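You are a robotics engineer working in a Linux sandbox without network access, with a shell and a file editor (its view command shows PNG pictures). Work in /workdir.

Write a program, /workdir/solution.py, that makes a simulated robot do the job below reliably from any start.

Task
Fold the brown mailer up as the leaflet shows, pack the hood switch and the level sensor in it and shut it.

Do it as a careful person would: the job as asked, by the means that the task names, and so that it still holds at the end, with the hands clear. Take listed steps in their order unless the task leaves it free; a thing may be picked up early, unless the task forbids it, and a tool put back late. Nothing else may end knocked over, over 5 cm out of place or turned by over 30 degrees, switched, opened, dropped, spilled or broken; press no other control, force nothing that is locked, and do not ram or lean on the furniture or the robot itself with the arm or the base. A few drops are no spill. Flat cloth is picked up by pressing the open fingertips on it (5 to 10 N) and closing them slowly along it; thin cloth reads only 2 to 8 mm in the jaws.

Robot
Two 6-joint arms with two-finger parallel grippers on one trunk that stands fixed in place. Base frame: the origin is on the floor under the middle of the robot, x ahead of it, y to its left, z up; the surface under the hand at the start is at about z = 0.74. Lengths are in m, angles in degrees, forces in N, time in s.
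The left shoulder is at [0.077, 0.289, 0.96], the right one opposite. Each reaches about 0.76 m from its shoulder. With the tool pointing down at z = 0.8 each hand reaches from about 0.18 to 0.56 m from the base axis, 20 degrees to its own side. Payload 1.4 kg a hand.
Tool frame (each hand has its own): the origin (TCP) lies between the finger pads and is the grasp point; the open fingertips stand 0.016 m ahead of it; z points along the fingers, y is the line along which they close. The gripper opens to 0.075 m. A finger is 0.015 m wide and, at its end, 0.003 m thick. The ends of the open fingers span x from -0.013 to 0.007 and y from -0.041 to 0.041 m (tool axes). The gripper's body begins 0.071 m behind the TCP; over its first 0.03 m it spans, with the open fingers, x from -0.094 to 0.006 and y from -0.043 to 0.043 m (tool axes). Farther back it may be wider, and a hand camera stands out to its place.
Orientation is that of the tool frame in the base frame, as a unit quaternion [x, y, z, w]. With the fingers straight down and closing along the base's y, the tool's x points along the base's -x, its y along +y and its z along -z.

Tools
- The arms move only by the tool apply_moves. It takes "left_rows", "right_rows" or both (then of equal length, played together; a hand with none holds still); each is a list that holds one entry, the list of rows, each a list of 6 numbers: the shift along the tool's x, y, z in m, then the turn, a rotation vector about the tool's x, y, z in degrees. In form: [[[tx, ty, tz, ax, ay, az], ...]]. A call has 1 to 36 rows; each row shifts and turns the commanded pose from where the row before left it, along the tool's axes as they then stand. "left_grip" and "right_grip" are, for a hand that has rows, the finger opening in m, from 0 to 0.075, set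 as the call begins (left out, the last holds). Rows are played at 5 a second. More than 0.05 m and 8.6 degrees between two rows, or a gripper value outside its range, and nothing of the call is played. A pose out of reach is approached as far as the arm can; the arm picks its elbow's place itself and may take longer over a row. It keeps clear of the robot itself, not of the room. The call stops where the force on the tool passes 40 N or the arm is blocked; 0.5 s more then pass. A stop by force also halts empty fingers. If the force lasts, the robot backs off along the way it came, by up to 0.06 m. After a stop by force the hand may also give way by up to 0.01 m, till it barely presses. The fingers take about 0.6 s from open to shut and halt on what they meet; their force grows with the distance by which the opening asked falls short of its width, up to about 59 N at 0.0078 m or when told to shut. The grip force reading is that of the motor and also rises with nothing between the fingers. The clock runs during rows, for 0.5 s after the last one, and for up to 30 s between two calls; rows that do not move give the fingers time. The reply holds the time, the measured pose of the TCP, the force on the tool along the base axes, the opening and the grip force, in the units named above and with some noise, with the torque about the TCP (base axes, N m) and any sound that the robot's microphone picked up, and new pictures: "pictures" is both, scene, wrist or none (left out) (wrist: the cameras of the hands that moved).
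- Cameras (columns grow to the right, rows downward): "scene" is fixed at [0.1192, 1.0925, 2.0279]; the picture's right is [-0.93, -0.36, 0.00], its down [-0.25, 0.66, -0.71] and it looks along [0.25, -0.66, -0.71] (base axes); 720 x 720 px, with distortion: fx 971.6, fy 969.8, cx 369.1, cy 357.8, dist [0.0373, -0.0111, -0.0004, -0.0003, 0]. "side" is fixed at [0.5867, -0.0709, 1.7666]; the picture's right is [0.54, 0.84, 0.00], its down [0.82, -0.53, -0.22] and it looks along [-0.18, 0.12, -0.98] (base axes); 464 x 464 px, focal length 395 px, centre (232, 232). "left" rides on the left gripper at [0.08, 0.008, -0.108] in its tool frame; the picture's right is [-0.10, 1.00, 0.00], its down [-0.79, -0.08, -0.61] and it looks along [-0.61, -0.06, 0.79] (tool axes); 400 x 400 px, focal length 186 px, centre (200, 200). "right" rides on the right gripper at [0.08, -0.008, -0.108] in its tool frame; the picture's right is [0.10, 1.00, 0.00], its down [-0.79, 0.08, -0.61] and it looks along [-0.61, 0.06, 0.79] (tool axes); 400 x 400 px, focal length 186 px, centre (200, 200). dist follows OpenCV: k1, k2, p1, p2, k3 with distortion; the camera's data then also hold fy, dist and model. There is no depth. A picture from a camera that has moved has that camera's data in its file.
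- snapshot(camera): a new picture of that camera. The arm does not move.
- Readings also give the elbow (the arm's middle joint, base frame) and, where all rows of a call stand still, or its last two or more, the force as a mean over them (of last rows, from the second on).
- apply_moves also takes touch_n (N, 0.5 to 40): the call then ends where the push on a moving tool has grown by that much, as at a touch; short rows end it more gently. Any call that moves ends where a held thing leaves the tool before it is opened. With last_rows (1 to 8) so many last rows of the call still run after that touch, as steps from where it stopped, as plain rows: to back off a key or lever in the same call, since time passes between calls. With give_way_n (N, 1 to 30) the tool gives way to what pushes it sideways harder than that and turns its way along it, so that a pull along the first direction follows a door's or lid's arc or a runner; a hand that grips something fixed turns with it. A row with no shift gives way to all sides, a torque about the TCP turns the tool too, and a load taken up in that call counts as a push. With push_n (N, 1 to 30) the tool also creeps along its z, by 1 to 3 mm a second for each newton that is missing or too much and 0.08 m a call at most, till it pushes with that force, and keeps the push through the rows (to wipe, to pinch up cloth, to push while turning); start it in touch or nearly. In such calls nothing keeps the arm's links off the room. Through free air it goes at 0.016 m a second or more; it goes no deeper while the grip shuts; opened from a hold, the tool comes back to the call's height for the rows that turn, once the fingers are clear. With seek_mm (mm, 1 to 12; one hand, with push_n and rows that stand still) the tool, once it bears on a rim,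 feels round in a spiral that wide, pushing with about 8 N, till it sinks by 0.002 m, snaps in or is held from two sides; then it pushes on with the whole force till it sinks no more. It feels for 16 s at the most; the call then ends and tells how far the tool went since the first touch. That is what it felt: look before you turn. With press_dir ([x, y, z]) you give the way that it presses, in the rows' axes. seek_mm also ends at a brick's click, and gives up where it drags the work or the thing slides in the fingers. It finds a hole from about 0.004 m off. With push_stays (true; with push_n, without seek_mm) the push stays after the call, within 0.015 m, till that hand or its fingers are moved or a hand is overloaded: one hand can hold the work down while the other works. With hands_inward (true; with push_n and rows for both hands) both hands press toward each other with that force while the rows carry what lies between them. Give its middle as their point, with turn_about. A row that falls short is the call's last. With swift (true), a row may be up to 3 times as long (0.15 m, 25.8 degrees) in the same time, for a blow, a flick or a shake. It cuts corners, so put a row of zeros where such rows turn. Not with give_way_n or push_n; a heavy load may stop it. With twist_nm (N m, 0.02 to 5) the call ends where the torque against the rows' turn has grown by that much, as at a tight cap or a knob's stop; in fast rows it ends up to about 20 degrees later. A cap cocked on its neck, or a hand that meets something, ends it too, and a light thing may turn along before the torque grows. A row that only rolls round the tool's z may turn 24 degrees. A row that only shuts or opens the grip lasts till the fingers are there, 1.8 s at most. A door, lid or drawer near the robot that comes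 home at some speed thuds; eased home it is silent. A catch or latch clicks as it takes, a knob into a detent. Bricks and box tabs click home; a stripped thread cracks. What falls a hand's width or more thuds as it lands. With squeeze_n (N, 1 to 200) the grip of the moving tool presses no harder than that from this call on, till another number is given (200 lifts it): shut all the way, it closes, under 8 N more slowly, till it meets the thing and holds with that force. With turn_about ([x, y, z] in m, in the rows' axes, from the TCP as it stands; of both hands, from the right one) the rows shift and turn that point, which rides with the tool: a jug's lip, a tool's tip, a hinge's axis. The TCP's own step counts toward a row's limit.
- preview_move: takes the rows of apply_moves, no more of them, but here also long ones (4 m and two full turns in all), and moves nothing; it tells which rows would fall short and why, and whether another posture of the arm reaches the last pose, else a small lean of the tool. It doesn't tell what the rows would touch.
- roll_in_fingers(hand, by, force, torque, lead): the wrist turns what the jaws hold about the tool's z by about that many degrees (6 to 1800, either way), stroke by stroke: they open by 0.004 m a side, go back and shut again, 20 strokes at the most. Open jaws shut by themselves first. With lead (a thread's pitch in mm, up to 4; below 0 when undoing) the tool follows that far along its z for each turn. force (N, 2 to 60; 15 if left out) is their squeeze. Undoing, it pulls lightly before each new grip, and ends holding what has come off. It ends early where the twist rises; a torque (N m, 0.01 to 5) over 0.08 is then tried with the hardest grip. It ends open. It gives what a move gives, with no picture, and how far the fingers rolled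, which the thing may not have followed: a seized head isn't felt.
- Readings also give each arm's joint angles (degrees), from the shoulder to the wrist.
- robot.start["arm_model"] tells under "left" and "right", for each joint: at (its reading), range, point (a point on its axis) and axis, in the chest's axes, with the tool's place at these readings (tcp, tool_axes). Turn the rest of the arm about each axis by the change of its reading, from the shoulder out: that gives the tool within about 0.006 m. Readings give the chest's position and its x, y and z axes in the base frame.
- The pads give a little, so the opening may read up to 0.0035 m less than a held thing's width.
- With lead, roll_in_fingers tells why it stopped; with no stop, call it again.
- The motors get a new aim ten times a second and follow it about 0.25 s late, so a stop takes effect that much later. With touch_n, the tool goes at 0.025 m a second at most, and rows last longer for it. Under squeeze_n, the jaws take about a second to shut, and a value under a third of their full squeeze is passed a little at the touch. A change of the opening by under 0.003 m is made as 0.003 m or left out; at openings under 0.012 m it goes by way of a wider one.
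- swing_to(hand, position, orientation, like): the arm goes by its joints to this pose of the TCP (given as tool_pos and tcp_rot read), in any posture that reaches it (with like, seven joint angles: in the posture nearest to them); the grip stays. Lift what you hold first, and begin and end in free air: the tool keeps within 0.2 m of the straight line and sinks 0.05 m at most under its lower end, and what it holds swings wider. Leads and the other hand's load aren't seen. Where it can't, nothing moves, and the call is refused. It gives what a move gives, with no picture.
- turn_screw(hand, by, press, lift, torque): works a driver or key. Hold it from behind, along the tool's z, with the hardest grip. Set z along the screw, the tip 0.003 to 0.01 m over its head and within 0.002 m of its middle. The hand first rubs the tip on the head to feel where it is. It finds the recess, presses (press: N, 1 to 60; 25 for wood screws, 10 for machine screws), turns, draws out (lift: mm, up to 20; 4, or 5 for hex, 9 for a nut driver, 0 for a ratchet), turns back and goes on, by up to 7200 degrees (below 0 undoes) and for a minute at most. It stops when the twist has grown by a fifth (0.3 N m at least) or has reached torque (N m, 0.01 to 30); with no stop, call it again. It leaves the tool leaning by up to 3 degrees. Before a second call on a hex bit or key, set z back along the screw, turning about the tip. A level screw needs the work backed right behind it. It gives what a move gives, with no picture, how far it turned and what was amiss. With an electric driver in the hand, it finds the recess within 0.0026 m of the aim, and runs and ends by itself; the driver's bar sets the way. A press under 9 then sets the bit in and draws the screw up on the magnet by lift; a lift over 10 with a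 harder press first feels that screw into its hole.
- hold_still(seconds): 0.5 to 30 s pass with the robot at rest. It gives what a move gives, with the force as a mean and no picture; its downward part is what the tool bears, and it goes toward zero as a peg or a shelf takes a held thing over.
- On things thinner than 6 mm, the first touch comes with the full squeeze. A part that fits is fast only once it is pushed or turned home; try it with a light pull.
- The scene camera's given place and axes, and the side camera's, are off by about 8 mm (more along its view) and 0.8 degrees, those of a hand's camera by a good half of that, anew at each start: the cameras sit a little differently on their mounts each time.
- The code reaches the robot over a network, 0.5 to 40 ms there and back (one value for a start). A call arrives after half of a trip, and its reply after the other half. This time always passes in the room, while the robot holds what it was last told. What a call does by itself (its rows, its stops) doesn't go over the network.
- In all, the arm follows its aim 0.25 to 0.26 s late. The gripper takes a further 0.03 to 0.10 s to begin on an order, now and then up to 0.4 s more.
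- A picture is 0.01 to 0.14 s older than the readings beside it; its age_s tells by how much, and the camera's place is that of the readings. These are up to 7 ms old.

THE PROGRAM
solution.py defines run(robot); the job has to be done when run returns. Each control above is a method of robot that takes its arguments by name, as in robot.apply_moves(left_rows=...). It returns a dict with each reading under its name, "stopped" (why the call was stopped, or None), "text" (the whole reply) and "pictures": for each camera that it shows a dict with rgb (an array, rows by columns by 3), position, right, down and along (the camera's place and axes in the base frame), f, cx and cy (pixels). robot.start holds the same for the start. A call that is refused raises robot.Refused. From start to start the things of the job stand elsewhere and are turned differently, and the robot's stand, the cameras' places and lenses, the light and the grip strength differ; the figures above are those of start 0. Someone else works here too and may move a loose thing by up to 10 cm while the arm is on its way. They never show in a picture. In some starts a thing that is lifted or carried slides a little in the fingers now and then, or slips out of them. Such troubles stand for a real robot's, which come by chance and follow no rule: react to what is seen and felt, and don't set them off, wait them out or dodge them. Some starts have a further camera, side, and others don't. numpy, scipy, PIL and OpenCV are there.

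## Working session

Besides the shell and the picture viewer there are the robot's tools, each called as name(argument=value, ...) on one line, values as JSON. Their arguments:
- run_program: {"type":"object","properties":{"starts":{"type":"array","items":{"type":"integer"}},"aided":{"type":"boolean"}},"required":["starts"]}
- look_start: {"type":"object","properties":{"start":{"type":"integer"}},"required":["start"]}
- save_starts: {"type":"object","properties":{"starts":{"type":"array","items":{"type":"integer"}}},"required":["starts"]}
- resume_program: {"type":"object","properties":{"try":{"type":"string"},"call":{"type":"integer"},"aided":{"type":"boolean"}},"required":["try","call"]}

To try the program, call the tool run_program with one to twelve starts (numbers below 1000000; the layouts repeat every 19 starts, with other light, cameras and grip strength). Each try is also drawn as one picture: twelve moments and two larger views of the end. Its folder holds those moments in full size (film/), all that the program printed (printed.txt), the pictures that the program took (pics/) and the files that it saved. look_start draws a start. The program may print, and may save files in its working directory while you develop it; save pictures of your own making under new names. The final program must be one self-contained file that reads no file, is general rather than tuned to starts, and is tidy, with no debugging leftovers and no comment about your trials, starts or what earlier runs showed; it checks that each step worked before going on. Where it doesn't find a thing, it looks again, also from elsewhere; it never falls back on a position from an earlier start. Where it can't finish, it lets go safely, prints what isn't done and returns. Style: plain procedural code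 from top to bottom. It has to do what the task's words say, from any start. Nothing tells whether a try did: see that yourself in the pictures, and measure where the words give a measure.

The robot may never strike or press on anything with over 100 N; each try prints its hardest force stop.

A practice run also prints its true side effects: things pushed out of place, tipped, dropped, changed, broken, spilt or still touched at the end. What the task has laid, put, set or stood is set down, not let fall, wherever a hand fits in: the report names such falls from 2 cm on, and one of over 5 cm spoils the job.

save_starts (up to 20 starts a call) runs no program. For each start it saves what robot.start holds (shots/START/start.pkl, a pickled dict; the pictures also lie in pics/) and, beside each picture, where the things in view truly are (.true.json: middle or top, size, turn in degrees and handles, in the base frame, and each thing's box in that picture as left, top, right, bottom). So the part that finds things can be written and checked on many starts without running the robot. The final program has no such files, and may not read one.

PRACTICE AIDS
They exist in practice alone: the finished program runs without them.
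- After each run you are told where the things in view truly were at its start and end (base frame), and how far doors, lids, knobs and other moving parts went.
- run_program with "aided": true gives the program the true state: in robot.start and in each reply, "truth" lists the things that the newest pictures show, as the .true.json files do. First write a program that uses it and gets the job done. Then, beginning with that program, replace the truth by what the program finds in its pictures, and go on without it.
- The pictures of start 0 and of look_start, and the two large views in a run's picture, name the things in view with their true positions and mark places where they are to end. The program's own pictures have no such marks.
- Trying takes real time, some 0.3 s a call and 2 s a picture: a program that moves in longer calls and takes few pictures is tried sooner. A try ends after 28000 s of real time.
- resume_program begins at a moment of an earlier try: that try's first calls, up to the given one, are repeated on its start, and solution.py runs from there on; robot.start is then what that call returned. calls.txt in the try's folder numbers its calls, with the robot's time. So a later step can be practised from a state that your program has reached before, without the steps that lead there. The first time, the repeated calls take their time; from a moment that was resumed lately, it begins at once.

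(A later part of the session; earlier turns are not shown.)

```bash
cd /workdir && cat src/65_sides.py src/90_run.py
```

```text
# ---------------------------------------------------------------- the ears and the side walls

def ear_pusher(hand, wall, a):
    """The fingertips on the outer face of an ear that is folded so far, and the way that they push."""
    B = panel('%s %s ear' % (hand, wall), {wall: min(S.angles[wall], 89), '%s %s ear' % (hand, wall): a})
    if wall == 'front':
        p = [-0.063, SIDE[hand] * 0.121, -0.003]
        stance = [np.interp(a, [0, 60, 110, 165], angles)
                  for angles in ((245, 215, 210, 210), (35, 22, 15, -3), (28, 39, 45, 45))]
    else:
        p = [np.interp(a, [60, 140], [0.072, 0.066]), SIDE[hand] * 0.117, -0.003]
        stance = 225, np.interp(a, [0, 110], [7, 40]), 48
    return poke(hand, tf(B, p), *stance), B[:3, 2]


def side_pose(hand, v, z, outward, forward=38, width=0.0):
    """The tip of the inner finger at that distance from the middle and that height."""
    R = turn(X, -SIDE[hand] * outward) @ turn(Y, -forward) @ DOWN
    return tool_at(np.array([-0.003, SIDE[hand] * v, z]), R, TIP - Y * SIDE[hand] * width / 2)


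def deep_pose(hand, z, width, forward=52):
    """The jaws astride the side wall near the back, the outer finger on the wall."""
    return pose(X * 0.036) @ side_pose(hand, 0.0902 - width, z, 0, forward, width)


def side_work(hand):
    return (holding('left') + holding('right')
            + [(hand, ear_pusher(hand, wall, a)[0]) for wall in ('front', 'back') for a in (-36, 60, 110, 165)]
            + [(hand, side_pose(hand, *place)) for place in ((0.22, 0.007, 60, 15), (0.133, 0.08, 43))]
            + [(hand, deep_pose(hand, 0.01, 0.01))])


def push_ear(hand, wall, top=165):
    """Pushes the ear inward, nearly flat against its wall, so that it stays at a right angle."""
    name = '%s %s ear' % (hand, wall)
    first = S.angles[name]

    def pushing(a, share=1):
        G, way = ear_pusher(hand, wall, a)
        return push(G, way * share * np.clip(0.2 * (a - first), 0, 2.2))

    G = ear_pusher(hand, wall, first - 25)[0]
    off = unit(Y * SIDE[hand] + Z * (wall == 'front' or first > 30))
    travel(hand, pose(off * 0.05 + Z * 0.05) @ G, width=0)
    go(hand, pose(off * 0.035) @ G, G, step=0.015, rest=0)
    go(hand, *map(pushing, np.linspace(first - 15, top, 15)), step=0.007, rest=10)
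    G = ear_pusher(hand, wall, 75)[0]
    go(hand, *[pushing(a, (a - 85) / (top - 85)) for a in np.linspace(top, 85, 5)[1:]], G, drawn_back(G, 0.08),
       step=0.02, rest=0)
    S.angles[name] = 92


def fold_ears(hand):
    steady(hand, 'lid', side_work(hand))
    for wall in ('front', 'back'):
        name = '%s %s ear' % (hand, wall)
        if S.angles[name] < 75:
            push_ear(hand, wall)
            look(hand, changed=[name])
            expect(name, 75)


def catch_side(hand):
    """Stands up again a side wall that is creased but has sprung open."""
    def outside(v, z, outward):
        return side_pose(hand, v, z, outward, 38, -0.056)

    travel(hand, outside(0.21, 0.07, 50), width=0.056)
    go(hand, *[outside(v, z, 50) for v, z in ((0.2, 0.016), (0.14, 0.016), (0.115, 0.024))],
       push(outside(0.091, 0.034, 45), -3 * Y * SIDE[hand]))
    go(hand, push(outside(0.091, 0.036, 0), -2 * Y * SIDE[hand] - 2 * Z), step=0.008, rest=0)


def bear_down(holder, force, off=0):
    """The side wall's top only goes down between the others while the back wall leans out a very little."""
    return lid_borne(holder, force, 89 if 'back' in S.fixed else 87 + off)


def get_under_side(hand):
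    """The other hand lifts the mailer and sets the side wall down on this hand's fingertips."""
    holder, out = OTHER[hand], Y * SIDE[hand]
    H, G = lid_grasp(holder, S.angles['back'] - 4), side_pose(hand, 0.177, 0.008, 60, 15)
    go(holder, H, pose(Z * 0.028) @ about(H[:3, 3], X, 4 * SIDE[hand]) @ H, step=0.01)
    travel(hand, pose(out * 0.05 + Z * 0.05) @ G, width=0)
    go(hand, pose(out * 0.04 + Z * 0.002) @ G, G, step=0.015)
    go(holder, H, bear_down(holder, 3), bear_down(holder, 18), step=0.01)
    S.angles.update({name: max(S.angles[name], a) for name, a in zip(side_hinges(hand), (7, 4, 4))})
    look()
    if sum(S.angles[name] for name in side_hinges(hand)) < 5:
        raise Trouble('the %s side wall does not lie on the fingertips' % hand)


def roll_side(hand):
    """Raises the side wall and creases its top flat onto the ears, so that its spring will drive the tab down."""
    for angles, width in (((15, 30, 45), 0), ((65, 78, 90), 0.052)):
        go(hand, *[side_push(hand, *([0.0882, MID] + 0.09 * cs(a)), np.interp(a, [20, 90], [60, 30]),
                             np.interp(a, [10, 60], [15, 38]), width, 1, a) for a in angles], rest=0, width=width)
    go(hand, *[side_push(hand, *([0.085, 0.057] + radius * cs(a)), max(0, 60 - a / 3), 38, 0.052, 3, min(175, a))
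               for a, radius in ((105, 0.032), (125, 0.028), (150, 0.023), (180, 0.023), (212, 0.032))],
       step=0.008, rest=0)


def close_side(hand):
    """Closes the jaws low down on the doubled wall, so that its tab slides over the base to the slot."""
    for width, z, force in ((0.038, 0.024, 1.5), (0.029, 0.017, 1.5), (0.019, 0.014, 0), (0.003, 0.014, 0)):
        go(hand, push(deep_pose(hand, z, max(width, 0.009), 44), -force * Z), step=0.008, rest=3, width=width)
        if tf(local(hand), TIP)[2] > z + 0.022:
            raise Trouble('the %s side wall does not roll over' % hand)


def press_front(hand, top=95):
    """Pushes the front wall inward with the fingertips, so that it comes to rest more upright."""
    first = S.angles['front']

    def pushing(a, force):
        B = panel('front', {'front': a})
        return push(poke(hand, tf(B, [-0.092, SIDE[hand] * 0.045, -0.003]), 100, np.interp(a, [80, 150], [38, 25]), 22),
                    force * (B[:3, 2] - 0.3 * Z))

    G = pushing(first - 25, 0)[0]
    travel(hand, drawn_back(G, 0.07), width=0)
    go(hand, G, step=0.015, rest=0)
    go(hand, pushing(first, 0), pushing(top, 6.5), step=0.006, rest=0)
    wait(6)
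    go(hand, pushing(85, 0), G, drawn_back(G, 0.07), rest=0)
    S.angles['front'] = 87


def side_push(hand, v, z, outward, forward, width, force, a=180):
    """The same with a push; its angle is counted from upward toward the middle."""
    return push(side_pose(hand, v, z, outward, forward, width), turn(X, SIDE[hand] * a) @ Z * force,
                np.array([-0.003, SIDE[hand] * v, z]))


def lock_side(hand, clicks):
    """The jaws loosely keep the tab over its slot while the palm presses on the wall's top until the tab clicks."""
    holder, G = OTHER[hand], deep_pose(hand, 0.013, 0.0095)
    go(hand, pose(Z * 0.006) @ G, step=0.004, rest=4, width=0.014)
    for width, off in ((0.0094, 0), (0.0088, 0), (0.0102, 0), (0.0094, -3), (0.0094, 2.5)):
        if off:
            go(holder, bear_down(holder, 12, off), step=0.004)
        grip(hand, width, 4)
        home = S.clicks > clicks
        for force in (10, 16, 21, 26):
            go(hand, push(G, -force * Z, tf(G, PALM)), step=0.003, rest=2)
            if S.reply[hand + '_contact_force'][2] > (18 if home else 28):
                break
        go(hand, local(hand))
        go(hand, pose(Z * 0.006) @ G, step=0.004, rest=4, width=0.014)
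        if S.clicks > clicks:
            break
    go(holder, lid_borne(holder, 10, 90), step=0.004, rest=0)
    let_go(hand, 0.026)
    go(hand, side_pose(hand, 0.086, 0.07, 0), step=0.02, rest=0)


def side_hinges(hand):
    return [hand + ' outer', hand + ' top', hand + ' inner']


def fold_side(hand):
    holder, (outer, top, inner) = OTHER[hand], side_hinges(hand)
    clicks, stood = S.clicks, S.angles[outer] > 80 and S.angles[top] > 70
    steady(hand, 'lid', side_work(hand))
    if S.angles['front'] < 84:
        press_front(hand)
        look(hand, changed=['front'])
    if S.angles[top] + S.angles[inner] < 40:
        get_under_side(hand)
        roll_side(hand)
    else:
        go(holder, bear_down(holder, 18))
        catch_side(hand)
    S.angles.update({outer: 90, top: 90, inner: 90})
    close_side(hand)
    lock_side(hand, clicks)
    look(hand, changed=[top])
    expect(outer, 80)
    if S.clicks == clicks and not stood:
        raise Trouble('the tab of the %s side wall has not clicked' % hand)
    locked = {outer: 89.5, top: 90.5, inner: 89, hand + ' front ear': 89.5, hand + ' back ear': 89.5,
              'front': 89.5, 'back': 91}
    S.angles.update(locked)
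    S.fixed.update(locked)
# ---------------------------------------------------------------- the job

def back_off(hand):
    """Sets down or lets go of whatever the hand has, and draws the hand clear."""
    T = tool(hand)
    if S.holds[hand] == 'part':
        S.holds[hand] = None
        move({hand: [pose(Z * (TABLE + 0.006 - tf(T, TIP)[2])) @ T]}, 0.012, rest=1)
    if S.holds[hand]:
        release(hand)
    else:
        T = tool(hand)
        move({hand: [T]})
        let_go(hand, opening(hand) + 0.02)
        if T[2, 3] < TABLE + 0.2:
            move({hand: [pose(Z * 0.01) @ drawn_back(T, 0.035), pose(Z * 0.06) @ drawn_back(T, 0.05)]}, 0.02)
    restate(hand)


def clear_hands():
    for hand in sorted(HANDS, key=lambda hand: S.holds[hand] in ('lid', 'side', 'edge')):
        for way_out in (back_off, back_off, park):
            try:
                way_out(hand)
                break
            except Trouble as trouble:
                print('the %s hand is hindered: %s' % (hand, trouble))


def insist(step, *what, hinges=()):
    """Does a step; if that fails, the hands back off, look how the mailer and these hinges stand, and try again."""
    for tries_left in (4, 3, 2, 1, 0):
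        try:
            if tries_left < 4 and step is not survey:
                S.angles['base'] = 0
                look(*HANDS, changed=2 * list(hinges))
            return step(*what)
        except Trouble as trouble:
            if not tries_left:
                raise
            print('trying again, since', trouble)
            clear_hands()


def fold_mailer():
    for name in PARTS:
        insist(set_aside, name)
    first = insist(lay_out)
    insist(raise_back, first, hinges=['back', first + ' back ear'])
    insist(raise_front, first, hinges=['back', 'front', first + ' front ear'])
    for hand in (first, OTHER[first]):
        insist(fold_ears, hand, hinges=[hand + ' front ear', hand + ' back ear'])
    for hand in (OTHER[first], first):
        insist(fold_side, hand, hinges=[hand + ' top'])


def shut_mailer():
    first = OTHER[nearer_hand(S.M[:3, 3])]
    insist(fold_tuck, first, hinges=['lid', 'tuck'])
    for hand in (first, OTHER[first]):
        insist(fold_wing, hand, hinges=['lid', hand + ' wing'])
    insist(shut_lid, OTHER[first], hinges=['lid', 'tuck'])


def run(robot):
    begin(robot)
    undone = ['folding the mailer'] + ['packing the ' + name for name in PARTS] + ['shutting the mailer']
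    try:
        insist(survey)
        fold_mailer()
        undone.pop(0)
        S.packed = np.zeros(0)
        for name in PARTS:
            insist(pack, name)
            undone.pop(0)
        shut_mailer()
        print('The mailer is folded, packed and shut.')
    except Trouble as trouble:
        clear_hands()
        print('Not done: %s, since %s.' % (', '.join(undone), trouble))
```

run_program(starts=[133,134,135,136,137,138,139,140,141,142,143,149])

```text
start 133: the program ran to its end; ended at 887 s after 558 calls; force stops 0; side effects: none; picture: runs/123_start133/film.png
truly, at the start (base frame, m): brown mailer middle [0.441, -0.029, 0.741], turned -88.0 degrees; hood switch middle [0.491, 0.303, 0.748], turned -63.0 degrees; brown mailer inside top [0.445, -0.029, 0.743], turned -88.0 degrees; level sensor middle [0.547, -0.329, 0.748], turned -83.0 degrees; brown mailer left front ear middle [0.363, 0.074, 0.741], turned to -0.0 degrees (shut 90.0, open 0.0); brown mailer left outer wall middle [0.438, 0.087, 0.741], turned to -0.0 degrees (shut 90.0, open 0.0); brown mailer left wall top middle [0.437, 0.118, 0.741], turned to -0.0 degrees (shut 90.0, open 0.0); brown mailer left inner wall middle [0.436, 0.148, 0.741], turned to -0.0 degrees (shut 90.0, open 0.0); brown mailer front wall middle [0.365, -0.032, 0.741], turned to 0.0 degrees (shut 90.0, open 0.0); brown mailer left back ear middle [0.513, 0.079, 0.741], turned to 0.0 degrees (shut 90.0, open 0.0); brown mailer back wall middle [0.518, -0.027, 0.741], turned to -0.0 degrees (shut 90.0, open 0.0); brown mailer right front ear middle [0.37, -0.138, 0.741], turned to -0.0 degrees (shut 90.0, open 0.0); brown mailer right outer wall middle [0.445, -0.145, 0.741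], turned to -0.0 degrees (shut 90.0, open 0.0); brown mailer left lid wing middle [0.59, 0.073, 0.741], turned to 0.0 degrees (shut 90.0, open 0.0); brown mailer lid middle [0.593, -0.024, 0.741], turned to -0.0 degrees (shut 90.0, open 0.0); brown mailer right wall top middle [0.446, -0.176, 0.741], turned to -0.0 degrees (shut 90.0, open 0.0)
truly, at the end (base frame, m): brown mailer middle [0.401, 0.039, 0.741], turned -99.0 degrees; hood switch middle [0.397, 0.07, 0.751], turned 180.0 degrees; brown mailer inside top [0.405, 0.038, 0.743], turned -99.0 degrees; level sensor middle [0.39, 0.012, 0.751], turned -40.0 degrees; brown mailer right wall top middle [0.388, -0.045, 0.797], turned to 89.4 degrees (shut 90.0, open 0.0); brown mailer left wall top middle [0.415, 0.123, 0.796], turned to 93.9 degrees (shut 90.0, open 0.0); brown mailer right outer wall middle [0.387, -0.048, 0.769], turned to 89.5 degrees (shut 90.0, open 0.0); brown mailer left outer wall middle [0.415, 0.127, 0.769], turned to 89.5 degrees (shut 90.0, open 0.0); brown mailer left front ear middle [0.387, 0.128, 0.768], turned to 89.4 degrees (shut 90.0, open 0.0); brown mailer right front ear middle [0.36, -0.04, 0.768], turned to 89.4 degrees (shut 90.0, open 0.0); brown mailer left lid wing middle [0.415, 0.115, 0.774], turned to 88.9 degrees (shut 90.0, open 0.0); brown mailer right lid wing middle [0.39, -0.037, 0.774], turned to 89.5 degrees (shut 90.0, open 0.0); brown mailer right inner wall middle [0.388, -0.041, 0.77], turned to 89.9 degrees (shut 90.0, open 0.0); brown mailer left inner wall middle [0.414, 0.119, 0.769], turned to 85.3 degrees (shut 90.0, open 0.0); brown mailer right back ear middle [0.415, -0.049, 0.767], turned to 89.4 degrees (shut 90.0, open 0.0); brown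 mailer left back ear middle [0.442, 0.119, 0.767], turned to 89.5 degrees (shut 90.0, open 0.0)
truly, parts that move: brown mailer left front ear turns from 90 (shut) to 0 (open) degrees: -0 at the start, -28.9 to 155.2 on the way, 89.4 at the end; brown mailer left outer wall turns from 90 (shut) to 0 (open) degrees: -0 at the start, -0 to 90.5 on the way, 89.5 at the end; brown mailer left wall top turns from 90 (shut) to 0 (open) degrees: -0 at the start, -0 to 98.9 on the way, 93.9 at the end; brown mailer left inner wall turns from 90 (shut) to 0 (open) degrees: -0 at the start, -0 to 110.3 on the way, 85.3 at the end; brown mailer front wall turns from 90 (shut) to 0 (open) degrees: 0 at the start, -0.1 to 92.9 on the way, 89.2 at the end; brown mailer left back ear turns from 90 (shut) to 0 (open) degrees: 0 at the start, -25.3 to 172 on the way, 89.5 at the end; brown mailer back wall turns from 90 (shut) to 0 (open) degrees: -0 at the start, -0.2 to 145.2 on the way, 91.2 at the end; brown mailer right front ear turns from 90 (shut) to 0 (open) degrees: -0 at the start, -28 to 167 on the way, 89.4 at the end
trying again, since a pose was out of reach
the left hand is hindered: a pose was out of reach
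the left hand is hindered: a pose was out of reach
trying again, since the hinge "left wing" stands at only 84 degrees
The mailer is folded, packed and shut.

start 134: the program ran to its end; ended at 808 s after 502 calls; force stops 0; side effects: none; picture: runs/123_start134/film.png
truly, at the start (base frame, m): brown mailer middle [0.371, -0.105, 0.741], turned -101.0 degrees; hood switch middle [0.504, 0.081, 0.748], turned -116.0 degrees; brown mailer inside top [0.375, -0.106, 0.743], turned -101.0 degrees; level sensor middle [0.373, -0.487, 0.748], turned -95.0 degrees; brown mailer right inner wall middle [0.337, -0.278, 0.741], turned to -0.0 degrees (shut 90.0, open 0.0); brown mailer left inner wall middle [0.406, 0.069, 0.741], turned to -0.0 degrees (shut 90.0, open 0.0); brown mailer right wall top middle [0.343, -0.249, 0.741], turned to -0.0 degrees (shut 90.0, open 0.0); brown mailer left wall top middle [0.4, 0.039, 0.741], turned to -0.0 degrees (shut 90.0, open 0.0); brown mailer left front ear middle [0.319, 0.014, 0.741], turned to -0.0 degrees (shut 90.0, open 0.0); brown mailer right front ear middle [0.277, -0.194, 0.741], turned to -0.0 degrees (shut 90.0, open 0.0); brown mailer right outer wall middle [0.349, -0.219, 0.741], turned to -0.0 degrees (shut 90.0, open 0.0); brown mailer left outer wall middle [0.394, 0.009, 0.741], turned to -0.0 degrees (shut 90.0, open 0.0)
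truly, at the end (base frame, m): brown mailer middle [0.394, 0.048, 0.741], turned -103.0 degrees; hood switch middle [0.406, 0.082, 0.751], turned -13.0 degrees; brown mailer inside top [0.398, 0.047, 0.743], turned -103.0 degrees; level sensor middle [0.381, 0.021, 0.751], turned -43.0 degrees; brown mailer left wall top middle [0.413, 0.131, 0.796], turned to 93.9 degrees (shut 90.0, open 0.0); brown mailer right wall top middle [0.375, -0.035, 0.797], turned to 89.4 degrees (shut 90.0, open 0.0); brown mailer left outer wall middle [0.413, 0.134, 0.769], turned to 89.5 degrees (shut 90.0, open 0.0); brown mailer left front ear middle [0.385, 0.137, 0.768], turned to 89.4 degrees (shut 90.0, open 0.0); brown mailer left lid wing middle [0.412, 0.122, 0.774], turned to 91.4 degrees (shut 90.0, open 0.0); brown mailer right outer wall middle [0.375, -0.038, 0.769], turned to 89.5 degrees (shut 90.0, open 0.0); brown mailer left inner wall middle [0.412, 0.127, 0.769], turned to 85.3 degrees (shut 90.0, open 0.0); brown mailer right front ear middle [0.348, -0.029, 0.768], turned to 89.4 degrees (shut 90.0, open 0.0); brown mailer right lid wing middle [0.378, -0.028, 0.774], turned to 89.5 degrees (shut 90.0, open 0.0); brown mailer right inner wall middle [0.376, -0.031, 0.77], turned to 89.9 degrees (shut 90.0, open 0.0); brown mailer left back ear middle [0.439, 0.125, 0.767], turned to 89.8 degrees (shut 90.0, open 0.0); brown mailer right back ear middle [0.402, -0.041, 0.767], turned to 89.4 degrees (shut 90.0, open 0.0)
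truly, parts that move: brown mailer right inner wall turns from 90 (shut) to 0 (open) degrees: -0 at the start, -0 to 106.5 on the way, 89.9 at the end; brown mailer left inner wall turns from 90 (shut) to 0 (open) degrees: -0 at the start, -0 to 111.4 on the way, 85.3 at the end; brown mailer right wall top turns from 90 (shut) to 0 (open) degrees: -0 at the start, -0 to 94.5 on the way, 89.4 at the end; brown mailer left wall top turns from 90 (shut) to 0 (open) degrees: -0 at the start, -0 to 99.1 on the way, 93.9 at the end; brown mailer left front ear turns from 90 (shut) to 0 (open) degrees: -0 at the start, -28.9 to 145.8 on the way, 89.4 at the end; brown mailer right front ear turns from 90 (shut) to 0 (open) degrees: -0 at the start, -27.4 to 158.9 on the way, 89.4 at the end; brown mailer right outer wall turns from 90 (shut) to 0 (open) degrees: -0 at the start, -0 to 90.6 on the way, 89.5 at the end; brown mailer left outer wall turns from 90 (shut) to 0 (open) degrees: -0 at the start, -0 to 90.5 on the way, 89.5 at the end
trying again, since the hinge "tuck" stands at only 45 degrees
The mailer is folded, packed and shut.

start 135: the program ran to its end; ended at 807 s after 503 calls; force stops 0; side effects: none; picture: runs/123_start135/film.png
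truly, at the start (base frame, m): brown mailer middle [0.433, -0.058, 0.741], turned -134.0 degrees; hood switch middle [0.63, 0.282, 0.748], turned -123.0 degrees; brown mailer inside top [0.436, -0.061, 0.743], turned -134.0 degrees; level sensor middle [0.444, -0.333, 0.748], turned -134.0 degrees; brown mailer right lid wing middle [0.475, -0.233, 0.741], turned to 0.0 degrees (shut 90.0, open 0.0); brown mailer right inner wall middle [0.31, -0.185, 0.741], turned to -0.0 degrees (shut 90.0, open 0.0); brown mailer right back ear middle [0.413, -0.187, 0.741], turned to 0.0 degrees (shut 90.0, open 0.0); brown mailer right wall top middle [0.331, -0.164, 0.741], turned to -0.0 degrees (shut 90.0, open 0.0)
truly, at the end (base frame, m): brown mailer middle [0.397, 0.037, 0.741], turned -102.0 degrees; hood switch middle [0.407, 0.072, 0.751], turned -12.0 degrees; brown mailer inside top [0.401, 0.036, 0.743], turned -102.0 degrees; level sensor middle [0.398, 0.005, 0.751], turned 141.0 degrees; brown mailer left wall top middle [0.415, 0.12, 0.796], turned to 93.8 degrees (shut 90.0, open 0.0); brown mailer right wall top middle [0.379, -0.046, 0.797], turned to 87.3 degrees (shut 90.0, open 0.0); brown mailer left outer wall middle [0.416, 0.124, 0.769], turned to 89.5 degrees (shut 90.0, open 0.0); brown mailer left lid wing middle [0.415, 0.112, 0.774], turned to 88.9 degrees (shut 90.0, open 0.0); brown mailer left front ear middle [0.388, 0.126, 0.768], turned to 89.4 degrees (shut 90.0, open 0.0); brown mailer right outer wall middle [0.378, -0.049, 0.769], turned to 89.5 degrees (shut 90.0, open 0.0); brown mailer right front ear middle [0.352, -0.04, 0.768], turned to 89.4 degrees (shut 90.0, open 0.0); brown mailer left inner wall middle [0.414, 0.117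, 0.769], turned to 85.4 degrees (shut 90.0, open 0.0); brown mailer right lid wing middle [0.382, -0.039, 0.774], turned to 89.5 degrees (shut 90.0, open 0.0); brown mailer right inner wall middle [0.38, -0.042, 0.77], turned to 92.0 degrees (shut 90.0, open 0.0); brown mailer left back ear middle [0.442, 0.114, 0.767], turned to 89.5 degrees (shut 90.0, open 0.0); brown mailer right back ear middle [0.406, -0.052, 0.767], turned to 89.4 degrees (shut 90.0, open 0.0)
truly, parts that move: brown mailer right lid wing turns from 90 (shut) to 0 (open) degrees: 0 at the start, -13.6 to 162.2 on the way, 89.5 at the end; brown mailer right inner wall turns from 90 (shut) to 0 (open) degrees: -0 at the start, -0.1 to 111.2 on the way, 92 at the end; brown mailer right back ear turns from 90 (shut) to 0 (open) degrees: 0 at the start, -18.9 to 172 on the way, 89.4 at the end; brown mailer right wall top turns from 90 (shut) to 0 (open) degrees: -0 at the start, -0 to 98.7 on the way, 87.3 at the end; brown mailer right outer wall turns from 90 (shut) to 0 (open) degrees: -0 at the start, -0 to 90.5 on the way, 89.5 at the end; brown mailer right front ear turns from 90 (shut) to 0 (open) degrees: -0 at the start, -26.6 to 135.1 on the way, 89.4 at the end; brown mailer front wall turns from 90 (shut) to 0 (open) degrees: 0 at the start, 0 to 92.9 on the way, 89.2 at the end; brown mailer left front ear turns from 90 (shut) to 0 (open) degrees: -0 at the start, -28.3 to 155.8 on the way, 89.4 at the end
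The mailer is folded, packed and shut.

start 136: the program ran to its end; ended at 1098 s after 675 calls; force stops 0; side effects: none; picture: runs/123_start136/film.png
truly, at the start (base frame, m): brown mailer middle [0.43, 0.027, 0.741], turned -111.0 degrees; hood switch middle [0.494, 0.356, 0.748], turned -81.0 degrees; brown mailer inside top [0.434, 0.026, 0.743], turned -111.0 degrees; level sensor middle [0.462, -0.303, 0.748], turned -89.0 degrees; brown mailer right inner wall middle [0.366, -0.137, 0.741], turned to -0.0 degrees (shut 90.0, open 0.0); brown mailer right front ear middle [0.322, -0.044, 0.741], turned to -0.0 degrees (shut 90.0, open 0.0); brown mailer right wall top middle [0.377, -0.11, 0.741], turned to -0.0 degrees (shut 90.0, open 0.0); brown mailer right outer wall middle [0.388, -0.081, 0.741], turned to -0.0 degrees (shut 90.0, open 0.0); brown mailer right back ear middle [0.462, -0.099, 0.741], turned to 0.0 degrees (shut 90.0, open 0.0); brown mailer front wall middle [0.36, 0.055, 0.741], turned to 0.0 degrees (shut 90.0, open 0.0); brown mailer left front ear middle [0.399, 0.153, 0.741], turned to -0.0 degrees (shut 90.0, open 0.0); brown mailer left outer wall middle [0.473, 0.135, 0.741], turned to -0.0 degrees (shut 90.0, open 0.0); brown mailer left wall top middle [0.484, 0.164, 0.741], turned to -0.0 degrees (shut 90.0, open 0.0); brown mailer back wall middle [0.502, -0.001, 0.741], turned to -0.0 degrees (shut 90.0, open 0.0); brown mailer right lid wing middle [0.536, -0.118, 0.741], turned to 0.0 degrees (shut 90.0, open 0.0); brown mailer left inner wall middle [0.495, 0.192, 0.741], turned to -0.0 degrees (shut 90.0, open 0.0)
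truly, at the end (base frame, m): brown mailer middle [0.384, -0.036, 0.741], turned -73.0 degrees; hood switch middle [0.365, -0.003, 0.751], turned -160.0 degrees; brown mailer inside top [0.388, -0.035, 0.743], turned -73.0 degrees; level sensor middle [0.383, -0.067, 0.751], turned -13.0 degrees; brown mailer tuck flap middle [0.359, -0.044, 0.866], turned to 79.3 degrees (shut 90.0, open 0.0); brown mailer right lid wing middle [0.411, -0.108, 0.826], turned to 90.7 degrees (shut 90.0, open 0.0); brown mailer right wall top middle [0.409, -0.118, 0.796], turned to 94.1 degrees (shut 90.0, open 0.0); brown mailer right outer wall middle [0.41, -0.121, 0.769], turned to 89.5 degrees (shut 90.0, open 0.0); brown mailer lid middle [0.405, -0.03, 0.836], turned to 32.3 degrees (shut 90.0, open 0.0); brown mailer right inner wall middle [0.408, -0.114, 0.769], turned to 85.1 degrees (shut 90.0, open 0.0); brown mailer right back ear middle [0.435, -0.109, 0.767], turned to 89.4 degrees (shut 90.0, open 0.0); brown mailer right front ear middle [0.382, -0.126, 0.768], turned to 89.4 degrees (shut 90.0, open 0.0); brown mailer left lid wing middle [0.367, 0.038, 0.826], turned to 92.2 degrees (shut 90.0, open 0.0); brown mailer left wall top middle [0.359, 0.045, 0.797], turned to 83.4 degrees (shut 90.0, open 0.0); brown mailer front wall middle [0.337, -0.051, 0.769], turned to 89.6 degrees (shut 90.0, open 0.0); brown mailer left inner wall middle [0.36, 0.042, 0.771], turned to 95.8 degrees (shut 90.0, open 0.0)
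truly, parts that move: brown mailer right inner wall turns from 90 (shut) to 0 (open) degrees: -0 at the start, -0.1 to 111.5 on the way, 85.1 at the end; brown mailer right front ear turns from 90 (shut) to 0 (open) degrees: -0 at the start, -28.5 to 144 on the way, 89.4 at the end; brown mailer right wall top turns from 90 (shut) to 0 (open) degrees: -0 at the start, -0 to 99 on the way, 94.1 at the end; brown mailer right outer wall turns from 90 (shut) to 0 (open) degrees: -0 at the start, -1.4 to 90.6 on the way, 89.5 at the end; brown mailer right back ear turns from 90 (shut) to 0 (open) degrees: 0 at the start, -26.1 to 170.9 on the way, 89.4 at the end; brown mailer front wall turns from 90 (shut) to 0 (open) degrees: 0 at the start, 0 to 92.9 on the way, 89.6 at the end; brown mailer left front ear turns from 90 (shut) to 0 (open) degrees: -0 at the start, -29.7 to 148.2 on the way, 89.4 at the end; brown mailer left outer wall turns from 90 (shut) to 0 (open) degrees: -0 at the start, -0 to 90.5 on the way, 89.5 at the end
trying again, since the hinge "back" stands at only 5 degrees
trying again, since a flap has caught on a wall
trying again, since a flap has caught on a wall
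trying again, since a flap has caught on a wall
trying again, since a flap has caught on a wall
Not done: shutting the mailer, since a flap has caught on a wall.

start 137: the program ran to its end; ended at 799 s after 494 calls; force stops 0; side effects: none; picture: runs/123_start137/film.png
truly, at the start (base frame, m): brown mailer middle [0.389, -0.049, 0.741], turned -107.0 degrees; hood switch middle [0.437, 0.308, 0.748], turned -85.0 degrees; brown mailer inside top [0.393, -0.05, 0.743], turned -107.0 degrees; level sensor middle [0.439, -0.323, 0.748], turned -68.0 degrees; brown mailer left front ear middle [0.348, 0.074, 0.741], turned to -0.0 degrees (shut 90.0, open 0.0); brown mailer left outer wall middle [0.423, 0.062, 0.741], turned to -0.0 degrees (shut 90.0, open 0.0); brown mailer left wall top middle [0.431, 0.092, 0.741], turned to -0.0 degrees (shut 90.0, open 0.0); brown mailer front wall middle [0.316, -0.027, 0.741], turned to 0.0 degrees (shut 90.0, open 0.0); brown mailer left inner wall middle [0.44, 0.12, 0.741], turned to -0.0 degrees (shut 90.0, open 0.0); brown mailer right front ear middle [0.287, -0.129, 0.741], turned to -0.0 degrees (shut 90.0, open 0.0); brown mailer right outer wall middle [0.356, -0.16, 0.741], turned to -0.0 degrees (shut 90.0, open 0.0); brown mailer right wall top middle [0.347, -0.19, 0.741], turned to -0.0 degrees (shut 90.0, open 0.0); brown mailer right inner wall middle [0.339, -0.219, 0.741], turned to -0.0 degrees (shut 90.0, open 0.0); brown mailer left back ear middle [0.492, 0.031, 0.741], turned to 0.0 degrees (shut 90.0, open 0.0); brown mailer right back ear middle [0.431, -0.172, 0.741], turned to 0.0 degrees (shut 90.0, open 0.0); brown mailer back wall middle [0.463, -0.071, 0.741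], turned to -0.0 degrees (shut 90.0, open 0.0)
truly, at the end (base frame, m): brown mailer middle [0.394, 0.018, 0.741], turned -101.0 degrees; brown mailer inside top [0.398, 0.017, 0.743], turned -101.0 degrees; level sensor middle [0.38, -0.012, 0.751], turned -38.0 degrees; brown mailer right wall top middle [0.378, -0.066, 0.797], turned to 88.6 degrees (shut 90.0, open 0.0); brown mailer left wall top middle [0.41, 0.101, 0.796], turned to 93.7 degrees (shut 90.0, open 0.0); brown mailer right outer wall middle [0.377, -0.069, 0.769], turned to 89.5 degrees (shut 90.0, open 0.0); brown mailer right front ear middle [0.35, -0.061, 0.768], turned to 89.4 degrees (shut 90.0, open 0.0); brown mailer right lid wing middle [0.38, -0.058, 0.775], turned to 89.7 degrees (shut 90.0, open 0.0); brown mailer right inner wall middle [0.378, -0.062, 0.77], turned to 90.6 degrees (shut 90.0, open 0.0); brown mailer left outer wall middle [0.411, 0.104, 0.769], turned to 89.5 degrees (shut 90.0, open 0.0); brown mailer left front ear middle [0.382, 0.107, 0.768], turned to 89.4 degrees (shut 90.0, open 0.0); brown mailer left lid wing middle [0.41, 0.093, 0.775], turned to 89.3 degrees (shut 90.0, open 0.0); brown mailer left inner wall middle [0.409, 0.097, 0.769], turned to 85.5 degrees (shut 90.0, open 0.0); brown mailer right back ear middle [0.404, -0.071, 0.767], turned to 89.4 degrees (shut 90.0, open 0.0); brown mailer left back ear middle [0.437, 0.096, 0.767], turned to 89.4 degrees (shut 90.0, open 0.0); brown mailer lid middle [0.394, 0.017, 0.794], turned to 91.4 degrees (shut 90.0, open 0.0)
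truly, parts that move: brown mailer left front ear turns from 90 (shut) to 0 (open) degrees: -0 at the start, -30 to 153.4 on the way, 89.4 at the end; brown mailer left outer wall turns from 90 (shut) to 0 (open) degrees: -0 at the start, -0 to 90.5 on the way, 89.5 at the end; brown mailer left wall top turns from 90 (shut) to 0 (open) degrees: -0 at the start, -0 to 99.2 on the way, 93.7 at the end; brown mailer front wall turns from 90 (shut) to 0 (open) degrees: 0 at the start, 0 to 92.9 on the way, 89.2 at the end; brown mailer left inner wall turns from 90 (shut) to 0 (open) degrees: -0 at the start, -0 to 104.8 on the way, 85.5 at the end; brown mailer right front ear turns from 90 (shut) to 0 (open) degrees: -0 at the start, -27.5 to 161.7 on the way, 89.4 at the end; brown mailer right outer wall turns from 90 (shut) to 0 (open) degrees: -0 at the start, -0 to 90.5 on the way, 89.5 at the end; brown mailer right wall top turns from 90 (shut) to 0 (open) degrees: -0 at the start, -0 to 98.4 on the way, 88.6 at the end
The mailer is folded, packed and shut.

start 138: the program ran to its end; ended at 779 s after 485 calls; force stops 0; side effects: none; picture: runs/123_start138/film.png
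truly, at the start (base frame, m): brown mailer middle [0.377, 0.068, 0.741], turned -86.0 degrees; hood switch middle [0.514, 0.283, 0.748], turned -94.0 degrees; brown mailer inside top [0.381, 0.068, 0.743], turned -86.0 degrees; level sensor middle [0.358, -0.316, 0.748], turned -127.0 degrees; brown mailer right inner wall middle [0.389, -0.109, 0.741], turned to -0.0 degrees (shut 90.0, open 0.0); brown mailer right front ear middle [0.31, -0.043, 0.741], turned to -0.0 degrees (shut 90.0, open 0.0); brown mailer right wall top middle [0.387, -0.079, 0.741], turned to -0.0 degrees (shut 90.0, open 0.0); brown mailer right outer wall middle [0.385, -0.048, 0.741], turned to -0.0 degrees (shut 90.0, open 0.0); brown mailer right back ear middle [0.459, -0.033, 0.741], turned to 0.0 degrees (shut 90.0, open 0.0); brown mailer front wall middle [0.301, 0.063, 0.741], turned to 0.0 degrees (shut 90.0, open 0.0); brown mailer left inner wall middle [0.366, 0.244, 0.741], turned to -0.0 degrees (shut 90.0, open 0.0); brown mailer right lid wing middle [0.535, -0.019, 0.741], turned to 0.0 degrees (shut 90.0, open 0.0); brown mailer back wall middle [0.454, 0.073, 0.741], turned to -0.0 degrees (shut 90.0, open 0.0); brown mailer left wall top middle [0.368, 0.214, 0.741], turned to -0.0 degrees (shut 90.0, open 0.0); brown mailer left front ear middle [0.295, 0.169, 0.741], turned to -0.0 degrees (shut 90.0, open 0.0); brown mailer left outer wall middle [0.37, 0.184, 0.741], turned to -0.0 degrees (shut 90.0, open 0.0)
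truly, at the end (base frame, m): brown mailer middle [0.389, -0.016, 0.741], turned -70.0 degrees; hood switch middle [0.375, 0.022, 0.751], turned 20.0 degrees; brown mailer inside top [0.393, -0.014, 0.743], turned -70.0 degrees; level sensor middle [0.389, -0.042, 0.751], turned -8.0 degrees; brown mailer left wall top middle [0.36, 0.064, 0.797], turned to 89.8 degrees (shut 90.0, open 0.0); brown mailer right wall top middle [0.418, -0.096, 0.796], turned to 94.1 degrees (shut 90.0, open 0.0); brown mailer left outer wall middle [0.359, 0.067, 0.769], turned to 89.5 degrees (shut 90.0, open 0.0); brown mailer right outer wall middle [0.42, -0.099, 0.769], turned to 89.5 degrees (shut 90.0, open 0.0); brown mailer left front ear middle [0.334, 0.054, 0.768], turned to 89.4 degrees (shut 90.0, open 0.0); brown mailer left lid wing middle [0.364, 0.057, 0.774], turned to 90.5 degrees (shut 90.0, open 0.0); brown mailer right lid wing middle [0.417, -0.088, 0.774], turned to 89.2 degrees (shut 90.0, open 0.0); brown mailer left inner wall middle [0.361, 0.061, 0.77], turned to 89.5 degrees (shut 90.0, open 0.0); brown mailer right front ear middle [0.392, -0.105, 0.768], turned to 89.4 degrees (shut 90.0, open 0.0); brown mailer right inner wall middle [0.417, -0.092, 0.769], turned to 85.1 degrees (shut 90.0, open 0.0); brown mailer left back ear middle [0.386, 0.073, 0.767], turned to 89.4 degrees (shut 90.0, open 0.0); brown mailer right back ear middle [0.444, -0.086, 0.767], turned to 89.9 degrees (shut 90.0, open 0.0)
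truly, parts that move: brown mailer right inner wall turns from 90 (shut) to 0 (open) degrees: -0 at the start, -0 to 107.8 on the way, 85.1 at the end; brown mailer right front ear turns from 90 (shut) to 0 (open) degrees: -0 at the start, -28.6 to 151.2 on the way, 89.4 at the end; brown mailer right wall top turns from 90 (shut) to 0 (open) degrees: -0 at the start, -0 to 99 on the way, 94.1 at the end; brown mailer right outer wall turns from 90 (shut) to 0 (open) degrees: -0 at the start, -0 to 90.5 on the way, 89.5 at the end; brown mailer right back ear turns from 90 (shut) to 0 (open) degrees: 0 at the start, -22.5 to 172 on the way, 89.9 at the end; brown mailer front wall turns from 90 (shut) to 0 (open) degrees: 0 at the start, 0 to 92.9 on the way, 89.2 at the end; brown mailer left inner wall turns from 90 (shut) to 0 (open) degrees: -0 at the start, -0 to 105.7 on the way, 89.5 at the end; brown mailer right lid wing turns from 90 (shut) to 0 (open) degrees: 0 at the start, -6.1 to 164.1 on the way, 89.2 at the end
The mailer is folded, packed and shut.

start 139: the program ran to its end; ended at 848 s after 528 calls; force stops 1, the hardest at 52 N; side effects: none; picture: runs/123_start139/film.png
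truly, at the start (base frame, m): brown mailer middle [0.443, 0.048, 0.741], turned -52.0 degrees; hood switch middle [0.443, 0.412, 0.748], turned -104.0 degrees; brown mailer inside top [0.446, 0.05, 0.743], turned -52.0 degrees; level sensor middle [0.597, -0.2, 0.748], turned -77.0 degrees; brown mailer left inner wall middle [0.334, 0.187, 0.741], turned to -0.0 degrees (shut 90.0, open 0.0); brown mailer left wall top middle [0.352, 0.163, 0.741], turned to -0.0 degrees (shut 90.0, open 0.0); brown mailer right front ear middle [0.45, -0.082, 0.741], turned to -0.0 degrees (shut 90.0, open 0.0)
truly, at the end (base frame, m): brown mailer middle [0.397, -0.021, 0.741], turned -76.0 degrees; hood switch middle [0.384, 0.009, 0.751], turned -165.0 degrees; brown mailer inside top [0.401, -0.02, 0.743], turned -76.0 degrees; level sensor middle [0.395, -0.046, 0.751], turned -12.0 degrees; brown mailer right wall top middle [0.417, -0.104, 0.796], turned to 94.1 degrees (shut 90.0, open 0.0); brown mailer left wall top middle [0.377, 0.062, 0.797], turned to 84.5 degrees (shut 90.0, open 0.0); brown mailer right outer wall middle [0.418, -0.107, 0.769], turned to 89.5 degrees (shut 90.0, open 0.0); brown mailer left outer wall middle [0.376, 0.065, 0.769], turned to 89.5 degrees (shut 90.0, open 0.0); brown mailer right front ear middle [0.389, -0.11, 0.768], turned to 89.4 degrees (shut 90.0, open 0.0); brown mailer right lid wing middle [0.416, -0.096, 0.774], turned to 88.9 degrees (shut 90.0, open 0.0); brown mailer left front ear middle [0.349, 0.055, 0.768], turned to 89.4 degrees (shut 90.0, open 0.0); brown mailer left lid wing middle [0.38, 0.054, 0.774], turned to 89.1 degrees (shut 90.0, open 0.0); brown mailer left inner wall middle [0.378, 0.058, 0.77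], turned to 94.7 degrees (shut 90.0, open 0.0); brown mailer right inner wall middle [0.416, -0.1, 0.769], turned to 85.2 degrees (shut 90.0, open 0.0); brown mailer right back ear middle [0.443, -0.097, 0.767], turned to 89.8 degrees (shut 90.0, open 0.0); brown mailer left back ear middle [0.403, 0.068, 0.767], turned to 89.4 degrees (shut 90.0, open 0.0)
truly, parts that move: brown mailer left inner wall turns from 90 (shut) to 0 (open) degrees: -0 at the start, -0 to 111.2 on the way, 94.7 at the end; brown mailer left wall top turns from 90 (shut) to 0 (open) degrees: -0 at the start, -0 to 98.5 on the way, 84.5 at the end; brown mailer right front ear turns from 90 (shut) to 0 (open) degrees: -0 at the start, -29.2 to 154.2 on the way, 89.4 at the end; brown mailer left front ear turns from 90 (shut) to 0 (open) degrees: -0 at the start, -26.9 to 164.9 on the way, 89.4 at the end; brown mailer left outer wall turns from 90 (shut) to 0 (open) degrees: -0 at the start, -0 to 90.6 on the way, 89.5 at the end; brown mailer left back ear turns from 90 (shut) to 0 (open) degrees: 0 at the start, -26.1 to 172 on the way, 89.4 at the end; brown mailer front wall turns from 90 (shut) to 0 (open) degrees: 0 at the start, 0 to 92.9 on the way, 89.2 at the end; brown mailer left lid wing turns from 90 (shut) to 0 (open) degrees: 0 at the start, -0.6 to 162.2 on the way, 89.1 at the end
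trying again, since stopped in row 6 (left hand): the force on the tool passed its limit at 52 N (the readings are from after the stop); the commanded pose is now the measured one
The mailer is folded, packed and shut.

start 140: the program ran to its end; ended at 794 s after 489 calls; force stops 0; side effects: none; picture: runs/123_start140/film.png
truly, at the start (base frame, m): brown mailer middle [0.466, 0.094, 0.741], turned -124.0 degrees; hood switch middle [0.555, 0.365, 0.748], turned -69.0 degrees; brown mailer inside top [0.47, 0.092, 0.743], turned -124.0 degrees; level sensor middle [0.519, -0.228, 0.748], turned -107.0 degrees; brown mailer left front ear middle [0.464, 0.224, 0.741], turned to -0.0 degrees (shut 90.0, open 0.0)
truly, at the end (base frame, m): brown mailer middle [0.402, -0.038, 0.741], turned -80.0 degrees; hood switch middle [0.399, -0.001, 0.751], turned 11.0 degrees; brown mailer inside top [0.406, -0.037, 0.743], turned -80.0 degrees; level sensor middle [0.402, -0.065, 0.751], turned -139.0 degrees; brown mailer right wall top middle [0.418, -0.121, 0.797], turned to 88.9 degrees (shut 90.0, open 0.0); brown mailer left wall top middle [0.387, 0.046, 0.797], turned to 84.2 degrees (shut 90.0, open 0.0); brown mailer right outer wall middle [0.418, -0.125, 0.769], turned to 89.5 degrees (shut 90.0, open 0.0); brown mailer right lid wing middle [0.417, -0.113, 0.774], turned to 91.4 degrees (shut 90.0, open 0.0); brown mailer right front ear middle [0.39, -0.126, 0.768], turned to 89.4 degrees (shut 90.0, open 0.0); brown mailer left outer wall middle [0.386, 0.05, 0.769], turned to 89.5 degrees (shut 90.0, open 0.0); brown mailer right inner wall middle [0.417, -0.118, 0.77], turned to 90.3 degrees (shut 90.0, open 0.0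); brown mailer left front ear middle [0.359, 0.041, 0.768], turned to 89.4 degrees (shut 90.0, open 0.0); brown mailer left lid wing middle [0.39, 0.038, 0.774], turned to 90.2 degrees (shut 90.0, open 0.0); brown mailer left inner wall middle [0.388, 0.043, 0.77], turned to 95.0 degrees (shut 90.0, open 0.0); brown mailer right back ear middle [0.444, -0.116, 0.767], turned to 89.7 degrees (shut 90.0, open 0.0); brown mailer left back ear middle [0.414, 0.051, 0.767], turned to 89.4 degrees (shut 90.0, open 0.0)
truly, parts that move: brown mailer left front ear turns from 90 (shut) to 0 (open) degrees: -0 at the start, -27.4 to 166.8 on the way, 89.4 at the end; brown mailer front wall turns from 90 (shut) to 0 (open) degrees: 0 at the start, 0 to 92.9 on the way, 89.2 at the end; brown mailer right front ear turns from 90 (shut) to 0 (open) degrees: -0 at the start, -29 to 143.8 on the way, 89.4 at the end; brown mailer right inner wall turns from 90 (shut) to 0 (open) degrees: -0 at the start, -0.1 to 106.5 on the way, 90.3 at the end; brown mailer right wall top turns from 90 (shut) to 0 (open) degrees: -0 at the start, -0 to 99 on the way, 88.9 at the end; brown mailer right outer wall turns from 90 (shut) to 0 (open) degrees: -0 at the start, -0 to 90.5 on the way, 89.5 at the end; brown mailer right back ear turns from 90 (shut) to 0 (open) degrees: 0 at the start, -26.3 to 172 on the way, 89.7 at the end; brown mailer left outer wall turns from 90 (shut) to 0 (open) degrees: -0 at the start, -0 to 90.6 on the way, 89.5 at the end
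The mailer is folded, packed and shut.

start 141: the program ran to its end; ended at 821 s after 508 calls; force stops 0; side effects: none; picture: runs/123_start141/film.png
truly, at the start (base frame, m): brown mailer middle [0.309, -0.019, 0.741], turned -100.0 degrees; hood switch middle [0.293, 0.318, 0.748], turned -94.0 degrees; brown mailer inside top [0.313, -0.02, 0.743], turned -100.0 degrees; level sensor middle [0.37, -0.275, 0.748], turned -117.0 degrees; brown mailer right front ear middle [0.217, -0.112, 0.741], turned to -0.0 degrees (shut 90.0, open 0.0); brown mailer right outer wall middle [0.29, -0.134, 0.741], turned to -0.0 degrees (shut 90.0, open 0.0); brown mailer right wall top middle [0.285, -0.164, 0.741], turned to -0.0 degrees (shut 90.0, open 0.0); brown mailer left front ear middle [0.252, 0.098, 0.741], turned to -0.0 degrees (shut 90.0, open 0.0); brown mailer front wall middle [0.234, -0.007, 0.741], turned to 0.0 degrees (shut 90.0, open 0.0); brown mailer right inner wall middle [0.28, -0.194, 0.741], turned to -0.0 degrees (shut 90.0, open 0.0); brown mailer left outer wall middle [0.328, 0.095, 0.741], turned to -0.0 degrees (shut 90.0, open 0.0); brown mailer left wall top middle [0.333, 0.125, 0.741], turned to -0.0 degrees (shut 90.0, open 0.0); brown mailer right back ear middle [0.365, -0.136, 0.741], turned to 0.0 degrees (shut 90.0, open 0.0); brown mailer left inner wall middle [0.338, 0.155, 0.741], turned to -0.0 degrees (shut 90.0, open 0.0); brown mailer back wall middle [0.384, -0.032, 0.741], turned to -0.0 degrees (shut 90.0, open 0.0); brown mailer left back ear middle [0.4, 0.073, 0.741], turned to 0.0 degrees (shut 90.0, open 0.0)
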